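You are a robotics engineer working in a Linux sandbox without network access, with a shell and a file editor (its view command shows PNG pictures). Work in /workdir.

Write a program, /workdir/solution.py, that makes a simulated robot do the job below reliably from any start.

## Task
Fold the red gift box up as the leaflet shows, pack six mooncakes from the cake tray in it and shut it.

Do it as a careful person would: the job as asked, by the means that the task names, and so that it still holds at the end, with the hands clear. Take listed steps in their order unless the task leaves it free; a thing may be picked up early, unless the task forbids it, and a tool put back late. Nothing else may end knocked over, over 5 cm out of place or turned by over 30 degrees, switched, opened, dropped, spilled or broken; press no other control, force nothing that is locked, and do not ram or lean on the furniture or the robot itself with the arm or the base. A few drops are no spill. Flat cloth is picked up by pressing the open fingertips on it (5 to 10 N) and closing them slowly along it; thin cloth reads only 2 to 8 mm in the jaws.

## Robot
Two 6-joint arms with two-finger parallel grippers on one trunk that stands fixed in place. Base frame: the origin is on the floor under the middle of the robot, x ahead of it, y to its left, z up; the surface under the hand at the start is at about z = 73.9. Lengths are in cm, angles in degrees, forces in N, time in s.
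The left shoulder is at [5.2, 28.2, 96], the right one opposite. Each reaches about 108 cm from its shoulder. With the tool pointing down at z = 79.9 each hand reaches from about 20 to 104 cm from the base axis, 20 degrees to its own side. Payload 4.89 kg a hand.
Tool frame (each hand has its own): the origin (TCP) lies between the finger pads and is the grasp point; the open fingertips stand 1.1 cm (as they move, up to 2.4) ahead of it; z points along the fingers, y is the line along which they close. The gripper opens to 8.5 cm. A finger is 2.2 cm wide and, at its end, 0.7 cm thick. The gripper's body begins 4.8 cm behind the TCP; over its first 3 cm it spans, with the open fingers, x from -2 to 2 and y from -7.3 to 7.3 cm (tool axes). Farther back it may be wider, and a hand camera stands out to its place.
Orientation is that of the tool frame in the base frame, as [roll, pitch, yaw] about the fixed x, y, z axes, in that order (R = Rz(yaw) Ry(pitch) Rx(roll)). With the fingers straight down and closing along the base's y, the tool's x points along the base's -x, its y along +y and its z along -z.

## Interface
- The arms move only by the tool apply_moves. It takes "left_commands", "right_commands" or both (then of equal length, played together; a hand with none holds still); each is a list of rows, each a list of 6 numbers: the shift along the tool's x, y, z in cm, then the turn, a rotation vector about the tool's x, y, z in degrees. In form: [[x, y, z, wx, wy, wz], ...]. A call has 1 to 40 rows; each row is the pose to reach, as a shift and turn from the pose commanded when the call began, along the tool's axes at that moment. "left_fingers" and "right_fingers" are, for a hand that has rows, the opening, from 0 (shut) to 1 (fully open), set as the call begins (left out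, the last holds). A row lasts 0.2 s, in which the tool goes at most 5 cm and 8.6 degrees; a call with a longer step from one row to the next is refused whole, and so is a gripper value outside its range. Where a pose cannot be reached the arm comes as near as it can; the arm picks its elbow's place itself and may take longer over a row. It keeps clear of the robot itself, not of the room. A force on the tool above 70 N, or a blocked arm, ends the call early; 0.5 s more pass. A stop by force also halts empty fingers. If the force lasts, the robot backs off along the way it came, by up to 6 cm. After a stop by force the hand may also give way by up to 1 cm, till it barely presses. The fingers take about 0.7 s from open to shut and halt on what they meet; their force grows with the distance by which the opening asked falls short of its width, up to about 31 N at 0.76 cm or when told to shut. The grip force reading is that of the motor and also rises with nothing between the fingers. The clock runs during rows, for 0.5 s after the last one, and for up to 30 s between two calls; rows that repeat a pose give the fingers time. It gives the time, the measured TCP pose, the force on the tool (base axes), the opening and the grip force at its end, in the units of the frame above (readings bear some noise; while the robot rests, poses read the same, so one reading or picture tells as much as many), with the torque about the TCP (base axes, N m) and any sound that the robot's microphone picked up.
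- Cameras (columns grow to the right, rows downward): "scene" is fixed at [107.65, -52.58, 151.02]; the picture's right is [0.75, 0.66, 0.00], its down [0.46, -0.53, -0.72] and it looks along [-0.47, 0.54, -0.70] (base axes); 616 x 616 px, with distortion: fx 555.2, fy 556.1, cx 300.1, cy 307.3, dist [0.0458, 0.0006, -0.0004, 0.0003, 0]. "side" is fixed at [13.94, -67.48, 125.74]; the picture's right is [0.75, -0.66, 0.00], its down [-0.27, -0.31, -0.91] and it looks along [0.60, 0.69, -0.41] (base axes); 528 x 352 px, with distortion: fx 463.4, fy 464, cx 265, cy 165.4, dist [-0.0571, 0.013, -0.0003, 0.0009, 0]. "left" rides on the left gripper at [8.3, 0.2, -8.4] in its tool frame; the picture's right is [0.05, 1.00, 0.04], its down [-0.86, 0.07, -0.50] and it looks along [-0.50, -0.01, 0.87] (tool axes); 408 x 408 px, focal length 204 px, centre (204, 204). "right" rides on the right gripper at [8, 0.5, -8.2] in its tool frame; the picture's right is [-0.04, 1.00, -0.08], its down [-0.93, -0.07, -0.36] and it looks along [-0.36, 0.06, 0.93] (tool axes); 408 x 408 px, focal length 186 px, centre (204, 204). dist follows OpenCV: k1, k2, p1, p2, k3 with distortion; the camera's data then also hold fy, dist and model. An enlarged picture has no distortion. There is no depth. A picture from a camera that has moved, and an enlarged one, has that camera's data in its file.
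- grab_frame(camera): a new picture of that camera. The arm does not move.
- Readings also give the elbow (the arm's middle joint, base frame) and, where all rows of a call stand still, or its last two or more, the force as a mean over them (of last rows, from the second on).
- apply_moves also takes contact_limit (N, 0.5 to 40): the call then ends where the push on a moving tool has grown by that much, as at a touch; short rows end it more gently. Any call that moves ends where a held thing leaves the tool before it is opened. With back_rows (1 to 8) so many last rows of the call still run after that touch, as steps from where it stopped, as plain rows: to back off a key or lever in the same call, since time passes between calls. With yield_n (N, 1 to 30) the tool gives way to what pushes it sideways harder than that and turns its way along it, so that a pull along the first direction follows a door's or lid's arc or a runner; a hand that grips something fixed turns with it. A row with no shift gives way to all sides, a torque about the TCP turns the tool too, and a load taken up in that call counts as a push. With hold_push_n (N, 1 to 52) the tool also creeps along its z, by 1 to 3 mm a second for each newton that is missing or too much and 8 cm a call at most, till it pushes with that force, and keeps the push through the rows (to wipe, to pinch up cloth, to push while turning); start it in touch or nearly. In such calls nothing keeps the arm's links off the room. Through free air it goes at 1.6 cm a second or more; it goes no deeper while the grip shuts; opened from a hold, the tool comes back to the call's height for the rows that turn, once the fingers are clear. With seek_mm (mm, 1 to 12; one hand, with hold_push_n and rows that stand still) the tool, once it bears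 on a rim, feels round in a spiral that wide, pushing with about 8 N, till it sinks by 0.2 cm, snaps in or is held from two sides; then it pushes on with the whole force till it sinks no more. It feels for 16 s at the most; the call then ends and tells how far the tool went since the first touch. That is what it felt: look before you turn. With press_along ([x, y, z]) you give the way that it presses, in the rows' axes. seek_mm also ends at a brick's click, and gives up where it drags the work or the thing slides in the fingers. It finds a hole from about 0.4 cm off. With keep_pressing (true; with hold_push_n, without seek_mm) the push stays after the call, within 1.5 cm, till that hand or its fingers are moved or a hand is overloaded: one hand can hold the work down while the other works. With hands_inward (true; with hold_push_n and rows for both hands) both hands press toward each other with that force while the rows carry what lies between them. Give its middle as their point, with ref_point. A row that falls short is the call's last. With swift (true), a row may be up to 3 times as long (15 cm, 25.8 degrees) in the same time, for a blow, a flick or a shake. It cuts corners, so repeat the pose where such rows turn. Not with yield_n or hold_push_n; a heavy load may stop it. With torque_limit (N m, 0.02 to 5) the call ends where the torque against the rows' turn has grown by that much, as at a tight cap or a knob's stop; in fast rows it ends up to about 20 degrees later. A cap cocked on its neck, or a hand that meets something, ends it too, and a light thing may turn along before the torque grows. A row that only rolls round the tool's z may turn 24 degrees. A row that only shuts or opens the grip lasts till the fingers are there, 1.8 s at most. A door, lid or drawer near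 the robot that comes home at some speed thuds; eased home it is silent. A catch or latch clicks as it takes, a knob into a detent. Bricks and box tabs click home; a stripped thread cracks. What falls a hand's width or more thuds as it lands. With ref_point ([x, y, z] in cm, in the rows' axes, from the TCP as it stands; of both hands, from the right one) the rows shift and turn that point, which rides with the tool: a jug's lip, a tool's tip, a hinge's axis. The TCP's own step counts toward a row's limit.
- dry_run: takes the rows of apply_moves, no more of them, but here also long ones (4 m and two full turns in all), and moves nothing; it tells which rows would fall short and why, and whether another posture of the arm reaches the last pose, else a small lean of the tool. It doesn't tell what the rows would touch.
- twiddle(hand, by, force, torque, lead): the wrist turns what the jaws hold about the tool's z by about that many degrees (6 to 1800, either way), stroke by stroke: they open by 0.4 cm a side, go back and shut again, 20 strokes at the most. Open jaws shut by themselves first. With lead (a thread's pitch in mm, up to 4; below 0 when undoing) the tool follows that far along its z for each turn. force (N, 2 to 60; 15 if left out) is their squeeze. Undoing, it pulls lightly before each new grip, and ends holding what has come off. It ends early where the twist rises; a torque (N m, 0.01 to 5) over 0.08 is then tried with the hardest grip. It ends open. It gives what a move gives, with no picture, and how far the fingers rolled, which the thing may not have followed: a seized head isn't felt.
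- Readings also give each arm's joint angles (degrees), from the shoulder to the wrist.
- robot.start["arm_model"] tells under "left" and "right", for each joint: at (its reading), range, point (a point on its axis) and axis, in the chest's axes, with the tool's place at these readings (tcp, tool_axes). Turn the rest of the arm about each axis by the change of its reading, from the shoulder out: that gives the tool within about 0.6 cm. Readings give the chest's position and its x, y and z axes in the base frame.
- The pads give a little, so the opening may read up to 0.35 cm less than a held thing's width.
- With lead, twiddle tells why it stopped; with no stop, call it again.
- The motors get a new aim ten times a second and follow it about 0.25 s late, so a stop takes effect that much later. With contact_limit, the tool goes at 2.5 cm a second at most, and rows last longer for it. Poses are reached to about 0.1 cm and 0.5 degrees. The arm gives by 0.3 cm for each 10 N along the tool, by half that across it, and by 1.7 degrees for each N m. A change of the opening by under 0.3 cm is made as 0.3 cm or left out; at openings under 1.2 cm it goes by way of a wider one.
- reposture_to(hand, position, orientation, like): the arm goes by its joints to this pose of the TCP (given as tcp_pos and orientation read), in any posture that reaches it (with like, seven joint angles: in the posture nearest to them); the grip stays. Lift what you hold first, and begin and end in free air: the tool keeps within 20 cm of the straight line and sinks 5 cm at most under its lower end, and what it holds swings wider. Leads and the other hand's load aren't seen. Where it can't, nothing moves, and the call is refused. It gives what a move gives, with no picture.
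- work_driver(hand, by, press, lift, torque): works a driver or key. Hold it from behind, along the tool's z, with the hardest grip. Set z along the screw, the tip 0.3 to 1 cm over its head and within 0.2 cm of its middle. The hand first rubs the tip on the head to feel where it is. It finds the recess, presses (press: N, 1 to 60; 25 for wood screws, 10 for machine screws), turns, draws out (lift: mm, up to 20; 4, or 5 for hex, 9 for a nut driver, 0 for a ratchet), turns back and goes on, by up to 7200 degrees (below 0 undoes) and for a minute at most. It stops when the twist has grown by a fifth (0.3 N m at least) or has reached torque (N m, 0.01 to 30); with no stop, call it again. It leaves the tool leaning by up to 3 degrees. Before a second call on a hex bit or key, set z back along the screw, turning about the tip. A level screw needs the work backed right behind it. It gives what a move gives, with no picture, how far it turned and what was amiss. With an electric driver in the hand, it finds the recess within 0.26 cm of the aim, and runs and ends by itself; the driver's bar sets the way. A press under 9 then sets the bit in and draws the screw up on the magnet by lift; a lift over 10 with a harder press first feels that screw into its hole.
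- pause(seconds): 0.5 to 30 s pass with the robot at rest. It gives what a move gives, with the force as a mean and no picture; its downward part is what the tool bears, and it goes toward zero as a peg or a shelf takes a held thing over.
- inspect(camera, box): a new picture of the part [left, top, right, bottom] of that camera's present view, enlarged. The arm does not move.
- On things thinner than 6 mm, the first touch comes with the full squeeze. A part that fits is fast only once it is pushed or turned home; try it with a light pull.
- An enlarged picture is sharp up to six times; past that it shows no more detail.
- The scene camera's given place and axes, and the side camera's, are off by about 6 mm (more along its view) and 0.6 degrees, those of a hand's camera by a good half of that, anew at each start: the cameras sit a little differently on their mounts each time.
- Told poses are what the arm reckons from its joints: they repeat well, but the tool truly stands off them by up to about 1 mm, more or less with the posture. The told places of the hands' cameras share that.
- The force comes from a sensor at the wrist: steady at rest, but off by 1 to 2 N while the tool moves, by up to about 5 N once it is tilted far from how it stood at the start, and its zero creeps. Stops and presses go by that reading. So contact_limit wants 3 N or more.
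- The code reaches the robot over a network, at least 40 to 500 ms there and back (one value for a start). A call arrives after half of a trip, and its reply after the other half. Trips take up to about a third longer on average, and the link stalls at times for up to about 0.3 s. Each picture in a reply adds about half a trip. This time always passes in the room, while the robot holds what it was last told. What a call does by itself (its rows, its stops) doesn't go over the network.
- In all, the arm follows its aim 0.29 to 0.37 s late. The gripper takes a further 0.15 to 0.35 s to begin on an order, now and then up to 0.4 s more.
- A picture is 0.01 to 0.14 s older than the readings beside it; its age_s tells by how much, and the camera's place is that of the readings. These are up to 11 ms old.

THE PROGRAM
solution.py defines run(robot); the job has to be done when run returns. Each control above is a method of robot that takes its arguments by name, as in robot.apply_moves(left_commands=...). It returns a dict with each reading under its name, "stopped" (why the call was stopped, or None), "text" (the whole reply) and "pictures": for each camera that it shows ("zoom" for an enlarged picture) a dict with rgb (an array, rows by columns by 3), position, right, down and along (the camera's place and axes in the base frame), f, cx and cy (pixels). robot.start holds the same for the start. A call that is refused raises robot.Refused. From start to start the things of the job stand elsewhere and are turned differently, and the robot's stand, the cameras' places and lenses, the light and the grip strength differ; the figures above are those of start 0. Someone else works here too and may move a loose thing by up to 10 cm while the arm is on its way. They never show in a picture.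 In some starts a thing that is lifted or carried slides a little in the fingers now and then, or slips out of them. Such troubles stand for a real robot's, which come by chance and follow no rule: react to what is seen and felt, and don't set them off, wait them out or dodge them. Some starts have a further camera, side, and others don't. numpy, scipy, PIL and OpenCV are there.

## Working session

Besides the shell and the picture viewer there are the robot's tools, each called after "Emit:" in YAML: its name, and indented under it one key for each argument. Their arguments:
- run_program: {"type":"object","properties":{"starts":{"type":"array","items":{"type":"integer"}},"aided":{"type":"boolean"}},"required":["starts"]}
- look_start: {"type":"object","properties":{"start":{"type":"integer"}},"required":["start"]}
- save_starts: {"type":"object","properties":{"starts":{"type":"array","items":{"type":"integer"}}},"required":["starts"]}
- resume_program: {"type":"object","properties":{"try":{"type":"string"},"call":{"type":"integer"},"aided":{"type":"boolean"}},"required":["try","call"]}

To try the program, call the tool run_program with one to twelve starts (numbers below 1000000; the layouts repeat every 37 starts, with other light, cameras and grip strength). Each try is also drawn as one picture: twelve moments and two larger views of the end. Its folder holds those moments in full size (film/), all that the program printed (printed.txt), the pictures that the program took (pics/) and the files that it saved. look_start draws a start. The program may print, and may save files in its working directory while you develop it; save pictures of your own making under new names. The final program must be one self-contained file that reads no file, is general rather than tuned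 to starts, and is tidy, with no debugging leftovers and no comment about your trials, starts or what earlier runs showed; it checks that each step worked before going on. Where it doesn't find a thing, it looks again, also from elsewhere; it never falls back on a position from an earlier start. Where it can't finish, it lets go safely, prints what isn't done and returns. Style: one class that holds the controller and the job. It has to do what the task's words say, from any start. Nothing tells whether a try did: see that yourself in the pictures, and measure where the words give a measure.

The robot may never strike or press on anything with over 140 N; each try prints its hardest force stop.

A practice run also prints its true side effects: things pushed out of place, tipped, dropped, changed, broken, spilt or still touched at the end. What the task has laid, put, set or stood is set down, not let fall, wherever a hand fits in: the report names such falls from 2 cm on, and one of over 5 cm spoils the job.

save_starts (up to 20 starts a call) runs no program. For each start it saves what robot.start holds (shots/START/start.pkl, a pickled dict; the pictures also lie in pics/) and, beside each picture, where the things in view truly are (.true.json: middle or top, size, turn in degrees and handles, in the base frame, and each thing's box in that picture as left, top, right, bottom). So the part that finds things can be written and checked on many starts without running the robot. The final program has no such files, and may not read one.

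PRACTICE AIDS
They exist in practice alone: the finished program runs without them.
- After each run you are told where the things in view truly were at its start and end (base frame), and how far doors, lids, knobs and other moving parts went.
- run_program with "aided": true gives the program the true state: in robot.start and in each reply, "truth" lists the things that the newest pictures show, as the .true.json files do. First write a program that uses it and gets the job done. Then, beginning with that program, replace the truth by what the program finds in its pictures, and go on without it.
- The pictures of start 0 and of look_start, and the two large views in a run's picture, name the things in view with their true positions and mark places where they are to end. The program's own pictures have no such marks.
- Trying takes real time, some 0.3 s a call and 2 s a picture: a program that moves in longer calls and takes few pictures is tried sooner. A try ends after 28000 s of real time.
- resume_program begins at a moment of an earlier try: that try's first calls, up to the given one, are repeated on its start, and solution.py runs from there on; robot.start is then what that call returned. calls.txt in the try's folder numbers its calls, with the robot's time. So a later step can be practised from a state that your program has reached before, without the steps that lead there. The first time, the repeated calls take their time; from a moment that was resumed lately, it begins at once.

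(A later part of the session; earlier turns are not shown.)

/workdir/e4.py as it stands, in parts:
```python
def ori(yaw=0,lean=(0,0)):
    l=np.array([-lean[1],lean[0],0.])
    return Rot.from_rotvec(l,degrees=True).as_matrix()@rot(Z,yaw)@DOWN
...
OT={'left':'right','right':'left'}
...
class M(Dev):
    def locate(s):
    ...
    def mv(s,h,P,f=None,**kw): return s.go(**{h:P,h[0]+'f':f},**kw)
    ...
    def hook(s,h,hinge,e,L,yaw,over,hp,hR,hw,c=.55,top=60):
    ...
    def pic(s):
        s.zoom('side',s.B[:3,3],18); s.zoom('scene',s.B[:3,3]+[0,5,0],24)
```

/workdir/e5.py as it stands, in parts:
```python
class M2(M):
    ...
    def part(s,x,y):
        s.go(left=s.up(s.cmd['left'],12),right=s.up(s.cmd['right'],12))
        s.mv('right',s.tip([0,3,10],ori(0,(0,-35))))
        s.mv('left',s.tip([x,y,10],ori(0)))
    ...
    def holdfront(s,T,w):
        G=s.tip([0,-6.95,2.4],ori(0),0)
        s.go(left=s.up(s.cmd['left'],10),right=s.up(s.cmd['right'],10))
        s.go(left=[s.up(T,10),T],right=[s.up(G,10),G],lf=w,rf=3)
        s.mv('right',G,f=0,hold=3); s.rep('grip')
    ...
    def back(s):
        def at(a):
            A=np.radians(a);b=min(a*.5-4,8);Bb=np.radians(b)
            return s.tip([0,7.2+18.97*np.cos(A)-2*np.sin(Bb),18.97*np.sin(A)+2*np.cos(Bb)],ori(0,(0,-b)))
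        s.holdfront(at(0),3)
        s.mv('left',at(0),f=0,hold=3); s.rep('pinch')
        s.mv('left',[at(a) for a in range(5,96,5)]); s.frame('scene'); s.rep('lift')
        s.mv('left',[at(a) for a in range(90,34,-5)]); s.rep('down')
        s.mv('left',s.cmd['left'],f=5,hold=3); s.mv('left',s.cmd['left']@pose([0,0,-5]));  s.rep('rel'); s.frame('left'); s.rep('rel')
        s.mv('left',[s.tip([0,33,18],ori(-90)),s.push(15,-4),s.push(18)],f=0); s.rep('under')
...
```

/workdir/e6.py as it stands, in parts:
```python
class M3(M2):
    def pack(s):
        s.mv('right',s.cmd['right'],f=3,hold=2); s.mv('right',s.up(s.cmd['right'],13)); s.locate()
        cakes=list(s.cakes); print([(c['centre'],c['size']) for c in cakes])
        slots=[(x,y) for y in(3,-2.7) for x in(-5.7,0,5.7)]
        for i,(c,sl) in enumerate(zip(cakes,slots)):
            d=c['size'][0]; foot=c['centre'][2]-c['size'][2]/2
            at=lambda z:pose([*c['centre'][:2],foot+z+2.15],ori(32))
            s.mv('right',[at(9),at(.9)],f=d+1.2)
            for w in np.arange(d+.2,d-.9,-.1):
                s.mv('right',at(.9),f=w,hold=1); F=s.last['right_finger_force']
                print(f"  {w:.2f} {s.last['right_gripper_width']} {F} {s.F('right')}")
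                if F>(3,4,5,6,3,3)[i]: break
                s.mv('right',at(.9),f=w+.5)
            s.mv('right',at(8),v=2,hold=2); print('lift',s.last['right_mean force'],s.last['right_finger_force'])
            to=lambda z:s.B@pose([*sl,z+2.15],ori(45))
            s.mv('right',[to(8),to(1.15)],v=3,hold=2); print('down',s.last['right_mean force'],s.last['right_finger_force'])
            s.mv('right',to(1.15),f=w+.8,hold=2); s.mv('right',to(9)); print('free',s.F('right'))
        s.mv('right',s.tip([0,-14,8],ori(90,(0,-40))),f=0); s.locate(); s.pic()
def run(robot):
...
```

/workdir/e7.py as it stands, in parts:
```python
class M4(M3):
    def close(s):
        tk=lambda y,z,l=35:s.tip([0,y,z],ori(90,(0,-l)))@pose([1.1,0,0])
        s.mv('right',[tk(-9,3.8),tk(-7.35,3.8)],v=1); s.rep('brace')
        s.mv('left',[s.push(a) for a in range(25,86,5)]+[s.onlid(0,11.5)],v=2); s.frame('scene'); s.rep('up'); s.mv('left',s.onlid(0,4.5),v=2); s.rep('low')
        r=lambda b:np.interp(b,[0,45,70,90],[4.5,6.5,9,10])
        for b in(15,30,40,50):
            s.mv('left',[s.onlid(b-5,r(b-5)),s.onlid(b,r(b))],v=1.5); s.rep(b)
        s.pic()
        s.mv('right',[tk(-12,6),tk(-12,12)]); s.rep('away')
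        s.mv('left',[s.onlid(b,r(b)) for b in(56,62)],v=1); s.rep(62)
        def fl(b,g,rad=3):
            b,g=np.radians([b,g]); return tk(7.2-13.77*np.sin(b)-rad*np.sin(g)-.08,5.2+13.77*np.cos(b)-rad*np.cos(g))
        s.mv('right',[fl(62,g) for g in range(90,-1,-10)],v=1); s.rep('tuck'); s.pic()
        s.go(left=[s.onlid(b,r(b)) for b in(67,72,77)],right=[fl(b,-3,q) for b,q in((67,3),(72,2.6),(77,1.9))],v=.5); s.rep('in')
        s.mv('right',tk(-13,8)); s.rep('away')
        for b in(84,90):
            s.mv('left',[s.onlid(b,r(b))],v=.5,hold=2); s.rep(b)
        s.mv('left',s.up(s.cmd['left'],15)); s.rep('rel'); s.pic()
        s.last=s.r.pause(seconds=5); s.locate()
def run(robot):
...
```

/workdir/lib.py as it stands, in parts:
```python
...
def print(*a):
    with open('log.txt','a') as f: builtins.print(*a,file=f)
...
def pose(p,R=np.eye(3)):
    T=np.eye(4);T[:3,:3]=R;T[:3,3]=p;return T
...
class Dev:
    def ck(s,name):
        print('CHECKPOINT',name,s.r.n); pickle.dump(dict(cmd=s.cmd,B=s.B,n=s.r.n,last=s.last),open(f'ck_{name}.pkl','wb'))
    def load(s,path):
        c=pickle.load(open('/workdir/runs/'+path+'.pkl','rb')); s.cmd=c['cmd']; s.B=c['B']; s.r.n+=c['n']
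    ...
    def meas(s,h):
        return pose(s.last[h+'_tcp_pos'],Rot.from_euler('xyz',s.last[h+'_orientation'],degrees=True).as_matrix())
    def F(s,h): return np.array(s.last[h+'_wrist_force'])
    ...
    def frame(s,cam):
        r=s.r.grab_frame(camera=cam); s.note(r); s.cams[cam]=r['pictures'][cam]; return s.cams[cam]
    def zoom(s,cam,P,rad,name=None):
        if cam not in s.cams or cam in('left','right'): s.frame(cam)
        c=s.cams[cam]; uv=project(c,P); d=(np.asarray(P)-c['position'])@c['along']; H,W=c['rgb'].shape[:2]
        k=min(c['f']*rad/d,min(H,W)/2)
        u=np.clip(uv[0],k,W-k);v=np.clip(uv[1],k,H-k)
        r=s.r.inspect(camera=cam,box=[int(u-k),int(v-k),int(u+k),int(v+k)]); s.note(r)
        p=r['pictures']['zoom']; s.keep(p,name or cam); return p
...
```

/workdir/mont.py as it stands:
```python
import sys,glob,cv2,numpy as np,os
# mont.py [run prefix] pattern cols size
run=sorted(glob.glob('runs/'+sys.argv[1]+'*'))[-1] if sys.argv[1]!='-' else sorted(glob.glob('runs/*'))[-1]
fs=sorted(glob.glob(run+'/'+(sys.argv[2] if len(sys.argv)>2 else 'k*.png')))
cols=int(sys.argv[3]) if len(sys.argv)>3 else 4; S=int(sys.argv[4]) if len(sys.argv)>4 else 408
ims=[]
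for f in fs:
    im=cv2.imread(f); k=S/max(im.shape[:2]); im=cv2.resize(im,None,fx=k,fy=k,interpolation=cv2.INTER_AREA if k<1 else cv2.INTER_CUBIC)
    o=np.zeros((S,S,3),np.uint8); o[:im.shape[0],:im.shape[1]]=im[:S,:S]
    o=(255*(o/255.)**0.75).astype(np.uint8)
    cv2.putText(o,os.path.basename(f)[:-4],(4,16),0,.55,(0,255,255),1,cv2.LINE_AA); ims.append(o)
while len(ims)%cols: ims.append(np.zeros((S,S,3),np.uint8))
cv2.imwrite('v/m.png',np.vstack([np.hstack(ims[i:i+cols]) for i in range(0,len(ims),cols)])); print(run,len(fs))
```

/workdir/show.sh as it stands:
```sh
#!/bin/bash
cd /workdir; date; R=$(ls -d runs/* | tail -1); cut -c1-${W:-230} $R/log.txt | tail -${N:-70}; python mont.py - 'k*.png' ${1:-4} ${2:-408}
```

```bash
cd /workdir && N=60 ./show.sh 3 500 | sed -E 's/box \[/[/; s/(fw|iw|wt|[lr]fe)=[0-9]+ ?//g'
```

```text
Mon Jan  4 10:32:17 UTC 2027
brace l [ 0.07 26.18  5.14] F[-2.7 -2.1 -0.7] w0.0 r [ 0.02 -8.27  3.18] F[ 0.2 -0.7  0.7] w0.0 [68.4, 5.6, 74.0] 3.0 0 ls=89 lf=49 rs=89 
up l [ 0.08  8.14 16.17] F[-2.  -1.2 -0.5] w0.0 r [ 0.03 -8.27  3.2 ] F[ 0.1 -0.6  0.9] w0.0 [68.4, 5.6, 74.0] 3.0 0 llw=82 l=7 lf=49 rlw=83 
low l [0.1  8.22 9.16] F[-2.  -1.4  0.6] w0.0 r [ 0.03 -8.27  3.2 ] F[-0.2 -0.8  0.8] w0.0 [68.4, 5.6, 74.0] 3.0 0 bw=87 l=6 lf=48 rlw=83 
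15 l [0.09 6.9  9.6 ] F[-2.9  0.3 -1. ] w0.0 r [ 0.03 -8.27  3.2 ] F[ 0.  -1.2  0.8] w0.0 [68.4, 5.6, 74.0] 3.0 0 bw=90 l=14 lf=48 rlw=83 
30 l [0.09 5.28 9.74] F[-1.5 -0.3  0.2] w0.0 r [ 0.03 -8.27  3.2 ] F[ 0.1 -1.1  0.8] w0.0 [68.4, 5.6, 74.0] 3.0 0 bw=90 l=29 lf=48 rlw=83 
40 l [0.13 4.29 9.52] F[-2.   3.3  1.4] w0.0 r [ 0.03 -8.34  3.2 ] F[ 0.1 -3.1  0.6] w0.0 [68.4, 5.4, 74.0] 3.0 0 bw=91 l=37 lf=48 rlw=83 heard: click, click
50 l [0.27 3.53 9.74] F[-2.8 19.4 12.5] w0.0 r [ 0.06 -8.79  3.23] F[  0.2 -14.9   0.9] w0.0 [68.5, 5.0, 74.2] 2.0 1 bw=91 l=37 lf=48 rlw=83 
away l [0.14 2.91 9.49] F[-2.6  3.   7.9] w0.0 r [ -0.03 -12.87  11.39] F[0.  0.1 0.4] w0.0 [68.5, 4.1, 74.0] 2.0 0 bw=91 lbe=107 llw=80 l=37 lf=48 rbe=108 rlw=83 
62 l [0.12 1.11 8.84] F[-1.9  2.   3.9] w0.0 r [ -0.02 -12.85  11.39] F[-0.2  0.1  0.7] w0.0 [68.6, 1.8, 74.0] 2.0 0 bw=91 lbe=97 llw=80 l=37 lf=48 rbe=97 rlw=83 
tuck l [0.12 1.09 8.83] F[-2.   1.6  4.6] w0.0 r [ 0.05 -5.93  8.03] F[ 0.1 -0.7  1.1] w0.0 [68.6, 1.7, 74.0] 2.0 0 bw=91 l=37 lf=48 rlw=83 
in l [ 0.16 -0.25  8.12] F[-4.2  5.5 13.4] w0.0 r [-0.03 -7.06  5.8 ] F[-0.5  0.1  1.2] w0.0 [68.9, -0.1, 74.0] 3.0 0 bw=90 lbe=90 l=37 lf=51 
away l [ 0.17 -0.26  8.1 ] F[-3.6  4.9 13. ] w0.0 r [ -0.02 -13.87   7.38] F[-0.2 -0.2  0.9] w0.0 [68.9, -0.1, 74.0] 3.0 0 bw=90 lbe=90 l=37 lf=50 
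84 l [ 0.06 -0.73  6.88] F[-1.6  0.8  5.5] w0.0 r [  0.01 -13.88   7.37] F[-0.5 -0.1  0.9] w0.0 [68.9, -1.6, 74.0] 2.0 0 bw=90 lbe=90 l=37 lf=49 rbe=90 
90 l [ 0.14 -0.74  6.73] F[-6.   6.4 17.8] w0.0 r [ -0.02 -13.87   7.4 ] F[-0.5 -0.2  0.9] w0.0 [68.9, -1.6, 74.0] 2.0 0 bw=91 lbe=95 l=37 lf=49 rbe=95 
rel l [ 0.11 -0.98 12.94] F[-1.6 -1.1 -0.5] w0.0 r [  0.02 -13.88   7.36] F[-0.5  0.   0.8] w0.0 [68.8, -2.2, 74.0] 1.0 0 llw=79 l=24 lf=49 rlw=83 
locate (68.82-2.2j) 1.3 [68.8, -2.2, 74.0] 1.0 0 llw=79 l=24 lf=49 
runs/020_start0 6
```

View /workdir/v/m.png

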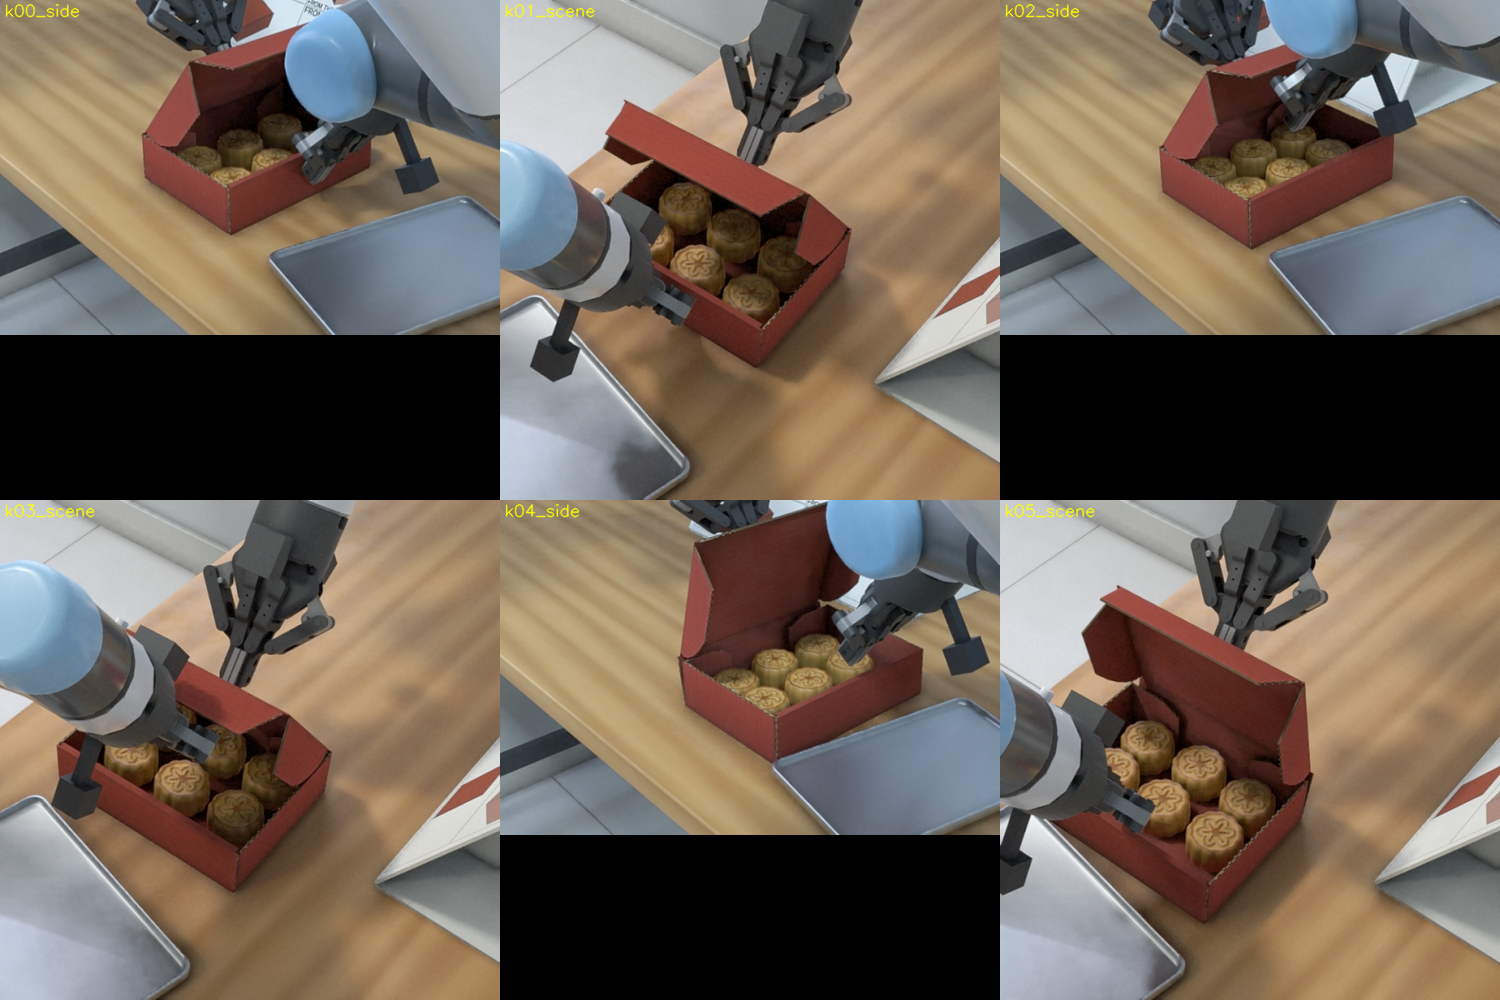

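```bash
cd /workdir && python - <<'E'
s=open('e6.py').read()
a=s.index("            for w in np.arange"); b=s.index("            s.mv('right',at(8)")
s=s[:a]+"            w=d-.4; s.mv('right',at(.9),f=w,hold=1)\n"+s[b:]
s=s.replace("; print('down',s.last['right_mean force'],s.last['right_finger_force'])","").replace("; print('free',s.F('right'))","").replace("; print([(c['centre'],c['size']) for c in cakes])","").replace("s.locate(); s.pic()","s.locate()")
open('e6.py','w').write(s)
E
cat > e8.py <<'E'
def run(robot):
    d=s=M4(robot); d.load('015_start0/ck_shift')
    s.hook('left',(-9.3,21),(-1,0),4.47,0,176,(4,21),ori(0,(0,-35)),0); s.locate()
    s.part(15,21)
    s.hook('left',(9.3,21),(1,0),4.47,0,176,(-4,21),ori(0,(0,-35)),0); s.locate()
    s.part(0,32)
    s.hook('left',(0,26.17),(0,1),4.47,-90,130,(0,17),ori(0,(0,-35)),0); s.locate(); s.ck('lid')
    s.back(); s.ck('back'); s.pack(); s.ck('pack')
    d.close()
E
cat lib.py e4.py e5.py e6.py e7.py e8.py > solution.py
```

```text
(no output)
```

Emit:
resume_program:
  try: "015_start0"
  call: 93
  aided: true

```text
start 0: the program ran to its end; ended at 383 s after 107 calls; force stops 0; side effects: mc cake was dropped, not set down; mooncake was let fall 7 cm into its place; picture: runs/021_start0/film.png
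truly, at the start (base frame, cm): red gift box middle [67.4, 15.2, 74.0], turned 3.0 degrees; mooncake middle [66.9, -23.0, 75.7], turned -58.0 degrees; red gift box inside top [67.4, 15.3, 74.1], turned 3.0 degrees; mooncake middle [73.3, -24.4, 75.7], turned -155.0 degrees; mooncake middle [62.5, -12.3, 75.7], turned 74.0 degrees; mooncake middle [60.5, -21.4, 75.7], turned 23.0 degrees; mooncake middle [75.4, -16.6, 75.7], turned -60.0 degrees; mooncake middle [69.0, -15.6, 75.7], turned 54.0 degrees; red gift box back wall middle [67.0, 25.0, 74.0], turned to -0.0 degrees (shut 90.0, open 0.0); red gift box right back ear middle [79.1, 25.5, 74.0], turned to 0.0 degrees (shut 90.0, open 0.0); red gift box lid middle [66.5, 34.4, 74.0], turned to 0.0 degrees (shut 90.0, open 0.0); red gift box right lid wing middle [77.7, 35.3, 74.0], turned to 0.0 degrees (shut 90.0, open 0.0); red gift box right side middle [79.6, 15.8, 74.0], turned to 0.0 degrees (shut 90.0, open 0.0); gift box leaflet middle [95.3, 24.3, 87.2], turned -89.0 degrees; red gift box left back ear middle [54.8, 24.4, 74.0], turned to 0.0 degrees (shut 90.0, open 0.0); red gift box left lid wing middle [55.3, 34.3, 74.0], turned to 0.0 degrees (shut 90.0, open 0.0)
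truly, at the end (base frame, cm): red gift box middle [68.5, 5.4, 74.0], turned 3.0 degrees; mooncake middle [62.7, 8.0, 75.5], turned -41.0 degrees; red gift box inside top [68.5, 5.5, 74.1], turned 3.0 degrees; mooncake middle [68.4, 8.3, 75.5], turned -139.0 degrees; mooncake middle [62.6, -12.4, 75.7], turned 83.0 degrees; mooncake middle [62.9, 2.3, 75.5], turned 39.0 degrees; mooncake middle [68.6, 2.7, 75.5], turned -44.0 degrees; mooncake middle [74.4, 3.1, 75.5], turned 71.0 degrees; red gift box wall top middle [68.9, -1.6, 79.3], turned to 87.2 degrees (shut 90.0, open 0.0); red gift box front wall middle [68.9, -1.8, 76.7], turned to 89.5 degrees (shut 90.0, open 0.0); cake tray middle [68.2, -18.3, 74.5], turned -103.0 degrees; red gift box left back ear middle [61.3, 11.9, 76.7], turned to 91.4 degrees (shut 90.0, open 0.0); red gift box left side middle [58.9, 4.9, 76.6], turned to 89.1 degrees (shut 90.0, open 0.0); red gift box right back ear middle [75.0, 12.6, 76.7], turned to 91.4 degrees (shut 90.0, open 0.0); red gift box right side middle [78.1, 5.9, 76.6], turned to 89.1 degrees (shut 90.0, open 0.0); red gift box back wall middle [68.0, 15.2, 74.0], turned to 0.0 degrees (shut 90.0, open 0.0)
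truly, parts that move: red gift box back wall turns from 90 (shut) to 0 (open) degrees: -0 at the start, -0.1 to -0 on the way, 0 at the end; red gift box right back ear turns from 90 (shut) to 0 (open) degrees: 0 at the start, 0 to 91.7 on the way, 91.4 at the end; red gift box lid turns from 90 (shut) to 0 (open) degrees: 0 at the start, -1.3 to 0.1 on the way, -0 at the end; red gift box right lid wing turns from 90 (shut) to 0 (open) degrees: 0 at the start, 0 to 172 on the way, 91 at the end; red gift box right side turns from 90 (shut) to 0 (open) degrees: 0 at the start, 0 to 90 on the way, 89.1 at the end; red gift box left back ear turns from 90 (shut) to 0 (open) degrees: 0 at the start, 0 to 91.6 on the way, 91.4 at the end; red gift box left lid wing turns from 90 (shut) to 0 (open) degrees: 0 at the start, 0 to 172 on the way, 91.2 at the end; red gift box wall top turns from 90 (shut) to 0 (open) degrees: 85.1 at the start, 85.1 to 87.2 on the way, 87.2 at the end
```

```bash
cd /workdir && N=70 ./show.sh 3 500 | sed -E 's/box \[/[/; s/(fw|iw|wt|[lr]fe)=[0-9]+ ?//g' | grep -v '^hold\|^push\|^arc'
```

```text
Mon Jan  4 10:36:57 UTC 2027
over l [-6.6  21.13  0.64] F[-3.8 -1.4  5.4] w0.0 r [ 4.28 21.    0.3 ] F[ 3.6  0.7 13.2] w0.0 [68.4, 5.5, 74.0] 3.0 0 lbe=92 llw=172 rbe=92 rs=89
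rel l [-12.38  21.14   3.53] F[-0.3 -0.4 -0.3] w0.0 r [ 4.28 21.    0.3 ] F[ 3.3  0.5 13.4] w0.0 [68.4, 5.5, 74.0] 3.0 0 lbe=92 llw=91 rbe=92 rs=89
locate (68.4+5.5j) 3.0 [68.4, 5.5, 74.0] 3.0 0 lbe=92 llw=91 rbe=92 rs=89
over l [ 6.69 21.06  0.66] F[ 0.  -0.1  3.7] w0.0 r [-3.99 21.06  0.3 ] F[-4.5 -0.4 16.4] w0.0 [68.3, 5.5, 74.0] 3.0 0 lbe=92 llw=91 ls=89 rbe=92 rlw=172
rel l [12.39 21.04  3.61] F[ 0.1 -0.5 -0.3] w0.0 r [-3.98 21.06  0.3 ] F[-5.4 -0.7 16.9] w0.0 [68.3, 5.5, 74.0] 3.0 0 lbe=92 llw=91 rbe=92 rlw=91
locate (68.29+5.51j) 3.1 [68.3, 5.5, 74.0] 3.0 0 lbe=92 llw=91 rbe=92 rlw=91
over l [ 0.06 25.    3.15] F[-0.8  1.6  0.3] w0.0 r [ 0.1  16.94  0.29] F[-2.9 -3.  16.5] w0.0 [68.4, 5.4, 74.0] 3.0 0 lbe=92 llw=91 ls=89 lf=126 rbe=92 rlw=91
rel l [ 0.04 29.39  3.62] F[-0.5 -0.7  0.3] w0.0 r [ 0.1  16.94  0.29] F[-2.8 -2.9 16.4] w0.0 [68.4, 5.4, 74.0] 3.0 0 lbe=92 llw=91 ls=89 lf=65 rbe=92 rlw=91
locate (68.39+5.41j) 3.0 [68.4, 5.4, 74.0] 3.0 0 lbe=92 llw=91 ls=89 lf=65 rbe=92 rlw=91
CHECKPOINT lid 123
grip l [ 0.19 27.07  2.55] F[-1.  14.  10.8] w3.37 r [ 0.17 -7.88  2.55] F[  0.5 -19.1   5.6] w0.65 [68.6, 4.5, 74.0] 3.0 0 ls=89 l=-1 lf=34 rs=89 heard: click, click
   OFF left [2.1 1.7]
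pinch l [ 0.23 27.21  3.92] F[-8.6 22.7 33.6] w0.0 r [ 0.14 -7.88  2.56] F[  1.7 -23.    5.3] w0.65 [68.6, 4.5, 74.1] 3.0 0 ls=89 l=-1 lf=62 rs=89 
   STOP stopped in row 5 (left hand): the held thing left the tool; the commanded pose is now the measured one
lift l [ 0.06 24.9   8.4 ] F[-0.5  0.5 -0.1] w0.0 r [ 0.07 -7.05  2.55] F[-0.8  0.1  0.3] w0.65 [68.5, 5.4, 74.0] 3.0 0 ls=89 lf=64 rs=89 
down l [ 0.05 22.5  12.88] F[ 0.2 -0.3  0.1] w0.0 r [ 0.1  -7.05  2.56] F[-0.5 -0.3 -0.4] w0.65 [68.5, 5.4, 74.0] 3.0 0 ls=89 lf=64 rs=89 
rel l [-0.02 21.78 17.76] F[-0.8  0.8 -0.1] w5.03 r [ 0.1  -7.05  2.56] F[-0.3 -0.1 -0.3] w0.65 [68.5, 5.4, 74.0] 3.0 0 lbe=91 ls=89 rbe=91 rs=89 
rel l [-0.02 21.78 17.76] F[-0.8  0.8 -0.1] w5.03 r [ 0.1  -7.05  2.56] F[-0.3 -0.1 -0.3] w0.65 [68.5, 5.4, 74.0] 3.0 0 lbe=91 ls=89 rbe=91 rs=89 
under l [ 0.02 26.21  5.12] F[-1.8 -2.4  0.1] w0.0 r [ 0.1  -7.04  2.55] F[-0.4  0.2 -0.3] w0.65 [68.5, 5.4, 74.0] 3.0 0 llw=91 ls=89 lf=64 rs=89 
CHECKPOINT back 134
locate (68.49+5.38j) 3.3 [68.5, 5.4, 74.0] 3.0 0 llw=91 ls=89 lf=64 rlw=91 
lift [-0.56, -0.1, -0.94] 4.8
lift [-0.34, -0.12, -0.67] 4.0
   STOP stopped in row 6 (right hand): the held thing left the tool; the commanded pose is now the measured one
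lift [-0.46, -0.26, -0.34] 0.0
lift [-0.71, 0.06, -0.89] 3.7
lift [-0.49, -0.13, -0.63] 4.3
lift [-0.64, -0.38, -0.82] 4.4
locate (68.51+5.39j) 3.1 [68.5, 5.4, 74.0] 3.0 0 llw=91 lf=64 rlw=91 
CHECKPOINT pack 175
brace l [-0.08 26.17  5.16] F[-1.7 -2.   0.3] w0.0 r [-0.03 -8.29  3.14] F[-0.1 -1.8  1.2] w0.0 [68.5, 5.4, 74.0] 3.0 0 llw=91 ls=89 lf=64 rlw=91 
up l [-0.09  8.09 16.29] F[-2.2 -2.1  0.4] w0.0 r [-0.02 -8.27  3.14] F[ 0.1 -1.3  1.3] w0.0 [68.5, 5.4, 74.0] 3.0 0 lbe=91 ls=89 rbe=91 rs=89 
low l [-0.1   8.11  9.27] F[-2.  -1.9  0.8] w0.0 r [-0.02 -8.27  3.14] F[-0.1 -1.3  1.4] w0.0 [68.5, 5.4, 74.0] 3.0 0 lbe=91 ls=89 rbe=91 rs=89 
15 l [-0.05  6.74  9.79] F[-2.  -1.4 -0.7] w0.0 r [-0.02 -8.27  3.14] F[ 0.  -1.3  1.4] w0.0 [68.5, 5.4, 74.0] 3.0 0 lbe=91 ls=89 rbe=91 rs=89 
30 l [-0.1   5.19  9.89] F[-2.4 -1.9 -0.1] w0.0 r [-0.02 -8.27  3.14] F[-0.1 -1.2  1.2] w0.0 [68.5, 5.4, 74.0] 3.0 0 lbe=91 ls=89 rbe=91 rs=89 
40 l [-0.07  4.04  9.63] F[-2.1 -1.9  1. ] w0.0 r [-0.02 -8.27  3.14] F[-0.1 -1.2  1.1] w0.0 [68.5, 5.4, 74.0] 3.0 0 lbe=91 ls=89 rbe=91 rs=89 
50 l [-0.06  2.74  9.34] F[-1.9 -1.9  0.2] w0.0 r [-0.02 -8.27  3.14] F[-0.1 -1.2  1.2] w0.0 [68.5, 5.4, 74.0] 3.0 0 lbe=91 ls=89 rbe=91 rs=89 
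away l [-0.06  2.72  9.33] F[-2.5 -2.2  0.5] w0.0 r [ -0.04 -12.97  11.41] F[ 0.  -0.4  0.6] w0.0 [68.5, 5.4, 74.0] 3.0 0 lbe=91 ls=89 rbe=91 rs=89 
62 l [-0.1   1.02  8.9 ] F[-2.  -1.7  0.1] w0.0 r [ -0.03 -12.96  11.39] F[-0.1 -0.4  0.8] w0.0 [68.5, 5.4, 74.0] 3.0 0 lbe=91 ls=89 rbe=91 rs=89 
tuck l [-0.11  1.03  8.91] F[-2.  -1.2 -0.1] w0.0 r [ 0.01 -5.95  8.03] F[-0.1 -0.6  0.8] w0.0 [68.5, 5.4, 74.0] 3.0 0 lbe=91 ls=89 rbe=91 rs=89 
in l [-0.07 -0.53  7.71] F[-2.2 -2.1  0.7] w0.0 r [-0.02 -7.11  5.73] F[-0.2 -0.3  1.2] w0.0 [68.5, 5.4, 74.0] 3.0 0 lbe=91 ls=89 rbe=91 rs=89 
away l [-0.07 -0.52  7.71] F[-2.5 -2.1  0.4] w0.0 r [ -0.04 -13.91   7.33] F[-0.3 -0.1  0.6] w0.0 [68.5, 5.4, 74.0] 3.0 0 lbe=91 ls=89 rbe=91 rs=89 
84 l [-0.09 -0.85  6.86] F[-2.2 -2.1  0.1] w0.0 r [ -0.02 -13.92   7.34] F[-0.2 -0.   0.9] w0.0 [68.5, 5.4, 74.0] 3.0 0 lbe=91 ls=89 rbe=91 rs=89 
90 l [-0.14 -1.05  6.11] F[-2.3 -1.9  0.1] w0.0 r [ -0.02 -13.92   7.34] F[-0.2 -0.   0.9] w0.0 [68.5, 5.4, 74.0] 3.0 0 lbe=91 ls=89 rbe=91 rs=89 
rel l [-0.11 -1.04 13.18] F[-2.  -1.9 -0.5] w0.0 r [ -0.02 -13.92   7.34] F[-0.2  0.   1. ] w0.0 [68.5, 5.4, 74.0] 3.0 0 lbe=91 ls=89 rbe=91 rs=89 
locate (68.51+5.4j) 3.0 [68.5, 5.4, 74.0] 3.0 0 lbe=91 ls=89 rbe=91 rs=89 
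runs/021_start0 6
```

View /workdir/v/m.png

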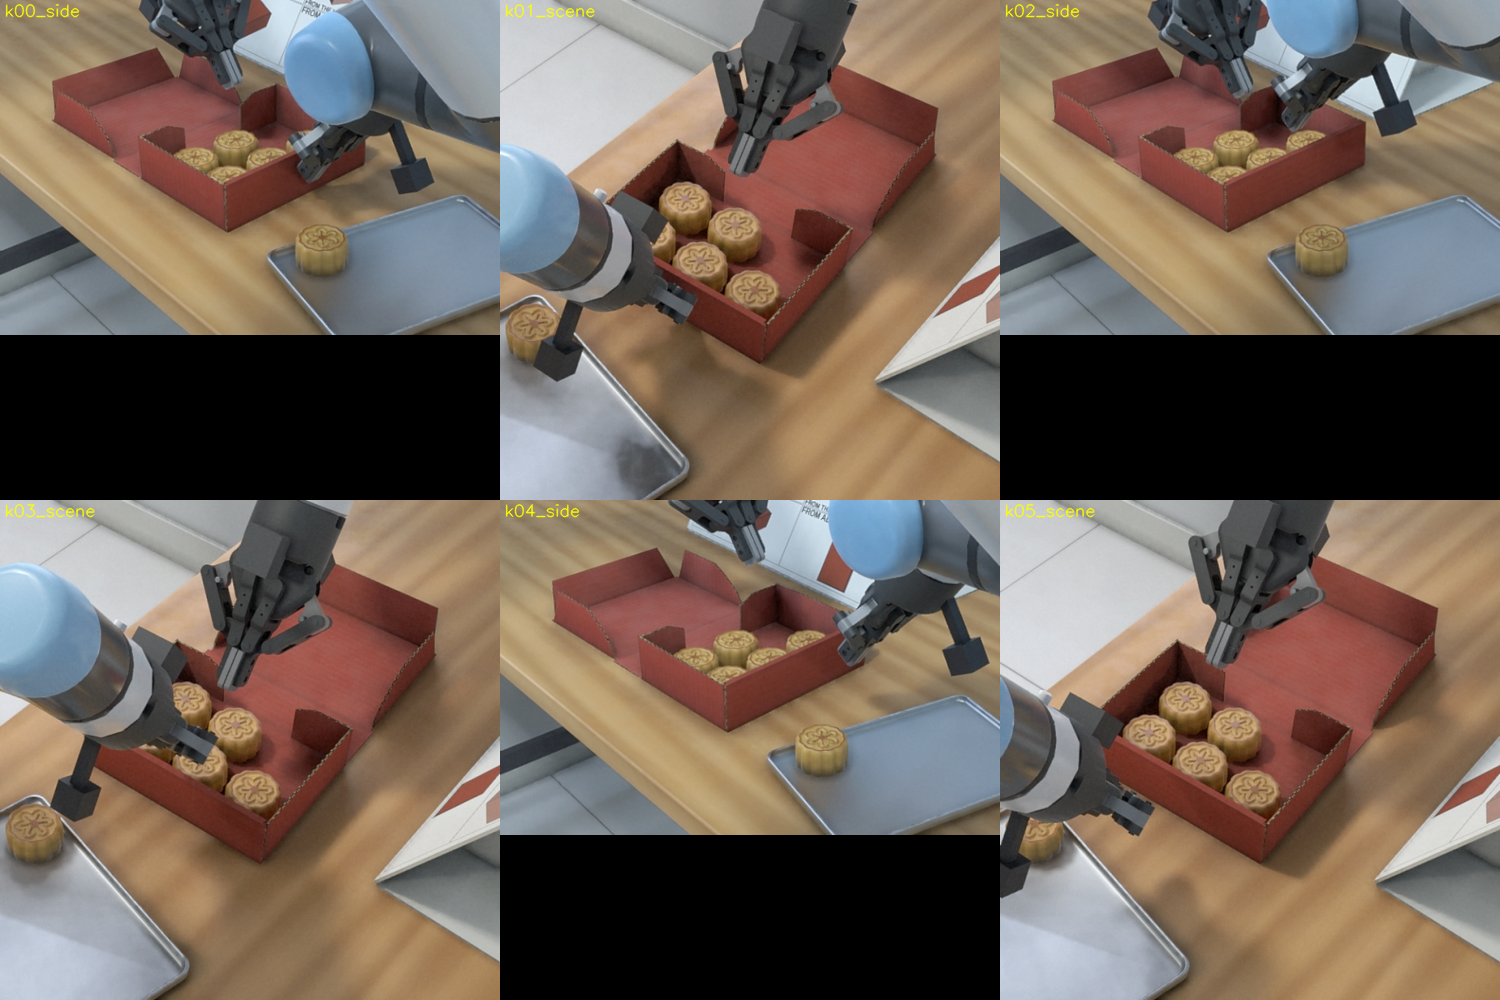

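```bash
cd /workdir && sed -n 144,154p runs/021_start0/calls.txt | tr '\n' ';'; cat > e9.py <<'E'
def run(robot):
    d=s=M4(robot); d.load('021_start0/ck_back'); s.cmd={h:s.meas(h) for h in OT}
    print(s.last['right_finger_force'],s.last['right_gripper_width'],s.F('right'))
    s.frame('scene'); T=s.cmd['right']; s.zoom('side',T[:3,3],5)
    for z in(1,2,3,4,5,6,7,7,7):
        s.mv('right',T@pose([0,0,-z]),hold=1)
        print(z,s.last['right_finger_force'],s.last['right_gripper_width'],s.F('right'),[(c['centre'],c['yaw'],c.get('tilt')) for c in s.cakes if abs(c['centre'][1]+12.3)<2])
    s.zoom('side',s.cmd['right'][:3,3],5)
E
cat lib.py e4.py e5.py e6.py e7.py e9.py > solution.py
```

```text
144 283.5 s apply_moves;145 285.1 s apply_moves;146 287.1 s apply_moves;147 291.4 s apply_moves;148 293.0 s apply_moves;149 294.2 s apply_moves;150 296.4 s apply_moves;151 298.1 s apply_moves;152 300.7 s apply_moves;153 304.3 s apply_moves;154 306.1 s apply_moves;
```

Emit:
resume_program:
  try: "021_start0"
  call: 151
  aided: true

```text
start 0: the program ran to its end; ended at 311 s after 13 calls; force stops 0; side effects: none; picture: runs/022_start0/film.png
truly, at the start (base frame, cm): red gift box middle [67.4, 15.2, 74.0], turned 3.0 degrees; mooncake middle [66.9, -23.0, 75.7], turned -58.0 degrees; red gift box inside top [67.4, 15.3, 74.1], turned 3.0 degrees; mooncake middle [73.3, -24.4, 75.7], turned -155.0 degrees; mooncake middle [62.5, -12.3, 75.7], turned 74.0 degrees; mooncake middle [60.5, -21.4, 75.7], turned 23.0 degrees; mooncake middle [75.4, -16.6, 75.7], turned -60.0 degrees; mooncake middle [69.0, -15.6, 75.7], turned 54.0 degrees; red gift box back wall middle [67.0, 25.0, 74.0], turned to -0.0 degrees (shut 90.0, open 0.0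); red gift box right back ear middle [79.1, 25.5, 74.0], turned to 0.0 degrees (shut 90.0, open 0.0); red gift box lid middle [66.5, 34.4, 74.0], turned to 0.0 degrees (shut 90.0, open 0.0); red gift box right lid wing middle [77.7, 35.3, 74.0], turned to 0.0 degrees (shut 90.0, open 0.0); red gift box right side middle [79.6, 15.8, 74.0], turned to 0.0 degrees (shut 90.0, open 0.0); gift box leaflet middle [95.3, 24.3, 87.2], turned -89.0 degrees; red gift box left back ear middle [54.8, 24.4, 74.0], turned to 0.0 degrees (shut 90.0, open 0.0); red gift box left lid wing middle [55.3, 34.3, 74.0], turned to 0.0 degrees (shut 90.0, open 0.0)
truly, at the end (base frame, cm): red gift box middle [68.5, 5.4, 74.0], turned 3.0 degrees; mooncake middle [62.7, 7.9, 75.5], turned -41.0 degrees; red gift box inside top [68.5, 5.5, 74.1], turned 3.0 degrees; mooncake middle [68.4, 8.3, 75.5], turned -139.0 degrees; mooncake middle [62.6, -12.4, 75.7], turned 78.0 degrees; mooncake middle [60.5, -21.5, 75.7], turned 23.0 degrees; mooncake middle [75.4, -16.7, 75.7], turned -60.0 degrees; mooncake middle [69.0, -15.6, 75.7], turned 54.0 degrees; red gift box lid flap middle [67.1, 32.4, 76.0], turned to 64.2 degrees (shut 90.0, open 0.0); red gift box lid middle [67.5, 24.6, 74.0], turned to 0.0 degrees (shut 90.0, open 0.0); red gift box left lid wing middle [58.3, 24.5, 76.0], turned to 91.2 degrees (shut 90.0, open 0.0); red gift box right lid wing middle [76.7, 25.4, 76.0], turned to 91.0 degrees (shut 90.0, open 0.0); cake tray middle [68.2, -18.3, 74.5], turned -103.0 degrees; red gift box wall top middle [68.9, -1.6, 79.3], turned to 87.2 degrees (shut 90.0, open 0.0); red gift box front wall middle [68.9, -1.9, 76.7], turned to 89.5 degrees (shut 90.0, open 0.0); red gift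 box inner wall middle [68.9, -1.4, 76.7], turned to 92.0 degrees (shut 90.0, open 0.0)
truly, parts that move: red gift box back wall turns from 90 (shut) to 0 (open) degrees: -0 at the start, -0.1 to -0 on the way, 0 at the end; red gift box right back ear turns from 90 (shut) to 0 (open) degrees: 0 at the start, 0 to 91.6 on the way, 91.4 at the end; red gift box lid turns from 90 (shut) to 0 (open) degrees: 0 at the start, -1.3 to 0.1 on the way, 0 at the end; red gift box right lid wing turns from 90 (shut) to 0 (open) degrees: 0 at the start, 0 to 172 on the way, 91 at the end; red gift box right side turns from 90 (shut) to 0 (open) degrees: 0 at the start, 0 to 89.7 on the way, 89.2 at the end; red gift box left back ear turns from 90 (shut) to 0 (open) degrees: 0 at the start, 0 to 91.6 on the way, 91.4 at the end; red gift box left lid wing turns from 90 (shut) to 0 (open) degrees: 0 at the start, 0 to 172 on the way, 91.2 at the end; red gift box wall top turns from 90 (shut) to 0 (open) degrees: 86.1 at the start, 86.1 to 87.2 on the way, 87.2 at the end
```

```bash
cd /workdir && N=70 ./show.sh 2 400
```

```text
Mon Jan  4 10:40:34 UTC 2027
2.8 4.64 [-0.5 -0.1  0.5]
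1 20.6 4.28 [-0.4  0.  -0.9] [([62.6, -12.4, 76.7], 75.0, 0)]
   STOP stopped in row 1 (right hand): the held thing left the tool; the commanded pose is now the measured one
2 0.1 4.52 [-0.4  0.  -0.5] [([62.6, -12.4, 75.7], 78.0, 0)]
3 0.0 4.52 [-0.6 -0.3 -0.4] [([62.6, -12.4, 75.7], 78.0, 0)]
4 0.1 4.52 [-0.4 -0.1  0. ] [([62.6, -12.4, 75.7], 78.0, 0)]
5 0.1 4.52 [-0.4  0.  -0.5] [([62.6, -12.4, 75.7], 78.0, 0)]
6 0.1 4.52 [-0.5 -0.2 -0.6] [([62.6, -12.4, 75.7], 78.0, 0)]
7 0.1 4.52 [-0.5 -0.2  0. ] [([62.6, -12.4, 75.7], 78.0, 0)]
7 0.2 4.52 [-0.4 -0.2 -0.2] [([62.6, -12.4, 75.7], 78.0, 0)]
7 0.1 4.52 [-0.4 -0.1 -0.2] [([62.6, -12.4, 75.7], 78.0, 0)]
runs/022_start0 2
```

View /workdir/v/m.png

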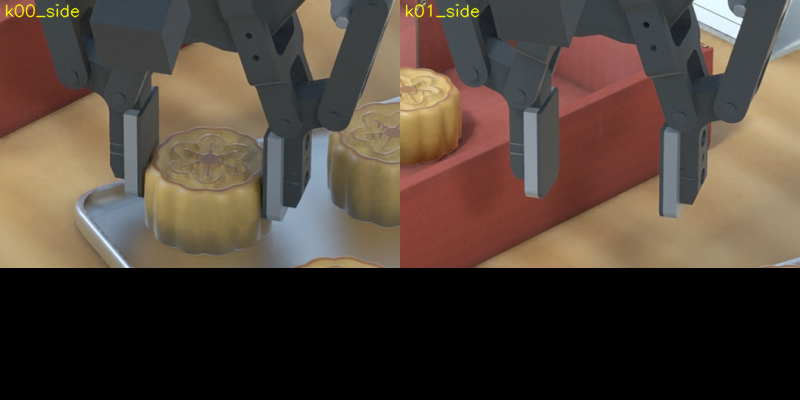

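```bash
cd /workdir && cat > e9.py <<'E'
def run(robot):
    d=s=M4(robot); d.load('021_start0/ck_back'); s.cmd={h:s.meas(h) for h in OT}
    s.frame('scene'); T=s.cmd['right']
    def watch(tag,P,n,f=None):
        o=[]
        for i in range(n):
            s.mv('right',P,f=f if i==0 else None); o.append(f"{s.last['right_gripper_width']}/{s.last['right_finger_force']}")
        print(tag,s.last['t'],*o)
    watch('still',T,8); watch('up',T@pose([0,0,-1]),10)
    for w in(4.5,4.6,4.55,4.45,4.4,4.5,4.3,4.5):
        s.mv('right',T); s.mv('right',T,f=6); watch(f'grip {w}',T,2,w); watch('  up',T@pose([0,0,-1]),12)
    s.mv('right',T); s.mv('right',T,f=6);s.mv('right',T@pose([0,0,-6]))
E
cat lib.py e4.py e5.py e6.py e7.py e9.py > solution.py
```

```text
(no output)
```

Emit:
resume_program:
  try: "021_start0"
  call: 151
  aided: true

```text
start 0: the program ran to its end; ended at 459 s after 150 calls; force stops 0; side effects: none; picture: runs/023_start0/film.png
truly, at the start (base frame, cm): red gift box middle [67.4, 15.2, 74.0], turned 3.0 degrees; mooncake middle [66.9, -23.0, 75.7], turned -58.0 degrees; red gift box inside top [67.4, 15.3, 74.1], turned 3.0 degrees; mooncake middle [73.3, -24.4, 75.7], turned -155.0 degrees; mooncake middle [62.5, -12.3, 75.7], turned 74.0 degrees; mooncake middle [60.5, -21.4, 75.7], turned 23.0 degrees; mooncake middle [75.4, -16.6, 75.7], turned -60.0 degrees; mooncake middle [69.0, -15.6, 75.7], turned 54.0 degrees; red gift box back wall middle [67.0, 25.0, 74.0], turned to -0.0 degrees (shut 90.0, open 0.0); red gift box right back ear middle [79.1, 25.5, 74.0], turned to 0.0 degrees (shut 90.0, open 0.0); red gift box lid middle [66.5, 34.4, 74.0], turned to 0.0 degrees (shut 90.0, open 0.0); red gift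 box right lid wing middle [77.7, 35.3, 74.0], turned to 0.0 degrees (shut 90.0, open 0.0); red gift box right side middle [79.6, 15.8, 74.0], turned to 0.0 degrees (shut 90.0, open 0.0); gift box leaflet middle [95.3, 24.3, 87.2], turned -89.0 degrees; red gift box left back ear middle [54.8, 24.4, 74.0], turned to 0.0 degrees (shut 90.0, open 0.0); red gift box left lid wing middle [55.3, 34.3, 74.0], turned to 0.0 degrees (shut 90.0, open 0.0)
truly, at the end (base frame, cm): red gift box middle [68.5, 5.4, 74.0], turned 3.0 degrees; mooncake middle [62.7, 7.9, 75.5], turned -41.0 degrees; red gift box inside top [68.5, 5.5, 74.1], turned 3.0 degrees; mooncake middle [68.4, 8.3, 75.5], turned -139.0 degrees; mooncake middle [62.6, -12.4, 75.7], turned 77.0 degrees; mooncake middle [60.5, -21.5, 75.7], turned 23.0 degrees; mooncake middle [75.4, -16.7, 75.7], turned -60.0 degrees; mooncake middle [69.0, -15.6, 75.7], turned 54.0 degrees; red gift box lid flap middle [67.1, 32.4, 76.0], turned to 64.2 degrees (shut 90.0, open 0.0); red gift box lid middle [67.5, 24.6, 74.0], turned to 0.0 degrees (shut 90.0, open 0.0); cake tray middle [68.2, -18.3, 74.5], turned -103.0 degrees; red gift box left lid wing middle [58.3, 24.5, 76.0], turned to 91.2 degrees (shut 90.0, open 0.0); red gift box wall top middle [68.9, -1.6, 79.3], turned to 87.2 degrees (shut 90.0, open 0.0); red gift box right lid wing middle [76.7, 25.4, 76.0], turned to 91.0 degrees (shut 90.0, open 0.0); red gift box front wall middle [68.9, -1.9, 76.7], turned to 89.5 degrees (shut 90.0, open 0.0); red gift box left side middle [58.9, 4.8, 76.6], turned to 89.2 degrees (shut 90.0, open 0.0)
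truly, parts that move: red gift box back wall turns from 90 (shut) to 0 (open) degrees: -0 at the start, -0 to -0 on the way, -0 at the end; red gift box right back ear turns from 90 (shut) to 0 (open) degrees: 0 at the start, 0 to 0 on the way, 0 at the end; red gift box lid turns from 90 (shut) to 0 (open) degrees: 0 at the start, 0 to 0 on the way, 0 at the end; red gift box right lid wing turns from 90 (shut) to 0 (open) degrees: 0 at the start, 0 to 91 on the way, 91 at the end; red gift box right side turns from 90 (shut) to 0 (open) degrees: 0 at the start, 0 to 0 on the way, 0 at the end; red gift box left back ear turns from 90 (shut) to 0 (open) degrees: 0 at the start, 0 to 0 on the way, 0 at the end; red gift box left lid wing turns from 90 (shut) to 0 (open) degrees: 0 at the start, 0 to 91.2 on the way, 91.2 at the end; red gift box lid flap turns from 90 (shut) to 0 (open) degrees: 64.2 at the start, 64.2 to 64.2 on the way, 64.2 at the end
```

```bash
cd /workdir && cat runs/023*/log.txt
```

```text
still 306.5 4.64/2.9 4.64/2.6 4.64/3.0 4.64/2.7 4.64/2.1 4.64/3.1 4.64/2.8 4.64/2.2
   STOP stopped in row 1 (right hand): the held thing left the tool; the commanded pose is now the measured one
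up 317.5 4.64/2.7 4.88/0.1 4.52/1.0 4.56/0.9 4.52/0.8 4.56/1.0 4.52/1.3 4.56/0.2 4.52/1.1 4.56/1.2
grip 4.5 322.4 4.56/0.6 4.61/0.7
  up 334.8 4.56/0.6 4.56/0.8 4.56/0.6 4.56/1.5 4.56/0.1 4.56/0.6 4.56/1.2 4.56/0.7 4.56/0.5 4.56/0.7 4.56/0.7 4.56/0.5
grip 4.6 339.7 4.56/0.5 4.61/0.3
  up 352.0 4.56/0.0 4.56/0.1 4.56/0.0 4.56/0.0 4.56/0.0 4.56/0.0 4.56/0.0 4.56/0.0 4.56/0.1 4.56/0.1 4.56/0.1 4.56/0.1
grip 4.55 356.8 4.56/0.0 4.56/0.1
  up 369.1 4.56/0.0 4.56/0.1 4.56/0.1 4.56/0.1 4.56/0.0 4.56/0.0 4.56/0.0 4.56/0.0 4.56/0.0 4.56/0.0 4.56/0.0 4.56/0.1
grip 4.45 374.0 4.52/1.0 4.52/1.2
  up 386.4 4.52/1.2 4.52/1.0 4.52/1.3 4.52/1.1 4.52/1.0 4.52/1.0 4.52/1.5 4.52/0.8 4.52/1.0 4.52/1.0 4.52/1.0 4.52/1.4
grip 4.4 391.3 4.49/1.7 4.49/2.3
  up 403.6 4.49/1.9 4.49/2.0 4.49/1.9 4.49/2.4 4.49/2.4 4.49/2.4 4.49/1.9 4.49/2.0 4.49/1.6 4.49/1.9 4.49/1.7 4.49/1.9
grip 4.5 408.5 4.52/1.2 4.52/1.5
  up 420.8 4.52/1.3 4.52/1.6 4.52/1.2 4.52/1.5 4.52/1.6 4.52/1.2 4.52/1.3 4.52/0.7 4.52/1.6 4.52/1.3 4.52/1.5 4.52/0.7
grip 4.3 425.8 4.44/3.5 4.44/2.7
  up 438.1 4.44/2.8 4.44/3.2 4.44/4.0 4.44/2.6 4.44/3.7 4.44/3.4 4.44/3.4 4.44/3.1 4.44/3.2 4.44/3.0 4.44/3.4 4.44/3.4
grip 4.5 443.0 4.56/0.7 4.56/1.0
  up 455.3 4.56/0.8 4.56/0.9 4.56/1.1 4.56/1.2 4.56/1.0 4.56/0.7 4.56/0.6 4.56/0.9 4.56/0.7 4.56/1.1 4.56/1.3 4.56/1.2
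```

```bash
cd /workdir && python - <<'E'
s=open('e5.py').read()
s=s.replace("b=min(a*.5-4,8)","b=min(a*.9-25,8)").replace("s.holdfront(at(0),3)","s.holdfront(at(0)@pose([0,0,-4]),3); s.mv('left',at(0))").replace("[at(a) for a in range(90,34,-5)]","[at(a) for a in range(90,29,-5)]")
open('e5.py','w').write(s)
s=open('e6.py').read()
s=s.replace("for i,(c,sl) in enumerate(zip(cakes,slots)):","while slots:\n            s.frame('scene'); c=[c for c in s.cakes if c['centre'][1]<-5][0]; sl=slots[0]")
s=s.replace("            to=lambda","            if s.last['right_finger_force']<1: continue\n            slots.pop(0)\n            to=lambda")
open('e6.py','w').write(s)
E
cat > e8.py <<'E'
def run(robot):
    d=s=M4(robot); d.load('021_start0/ck_lid')
    s.back(); s.ck('back'); s.pack(); s.ck('pack')
    d.close()
E
cat lib.py e4.py e5.py e6.py e7.py e8.py > solution.py
```

```text
(no output)
```

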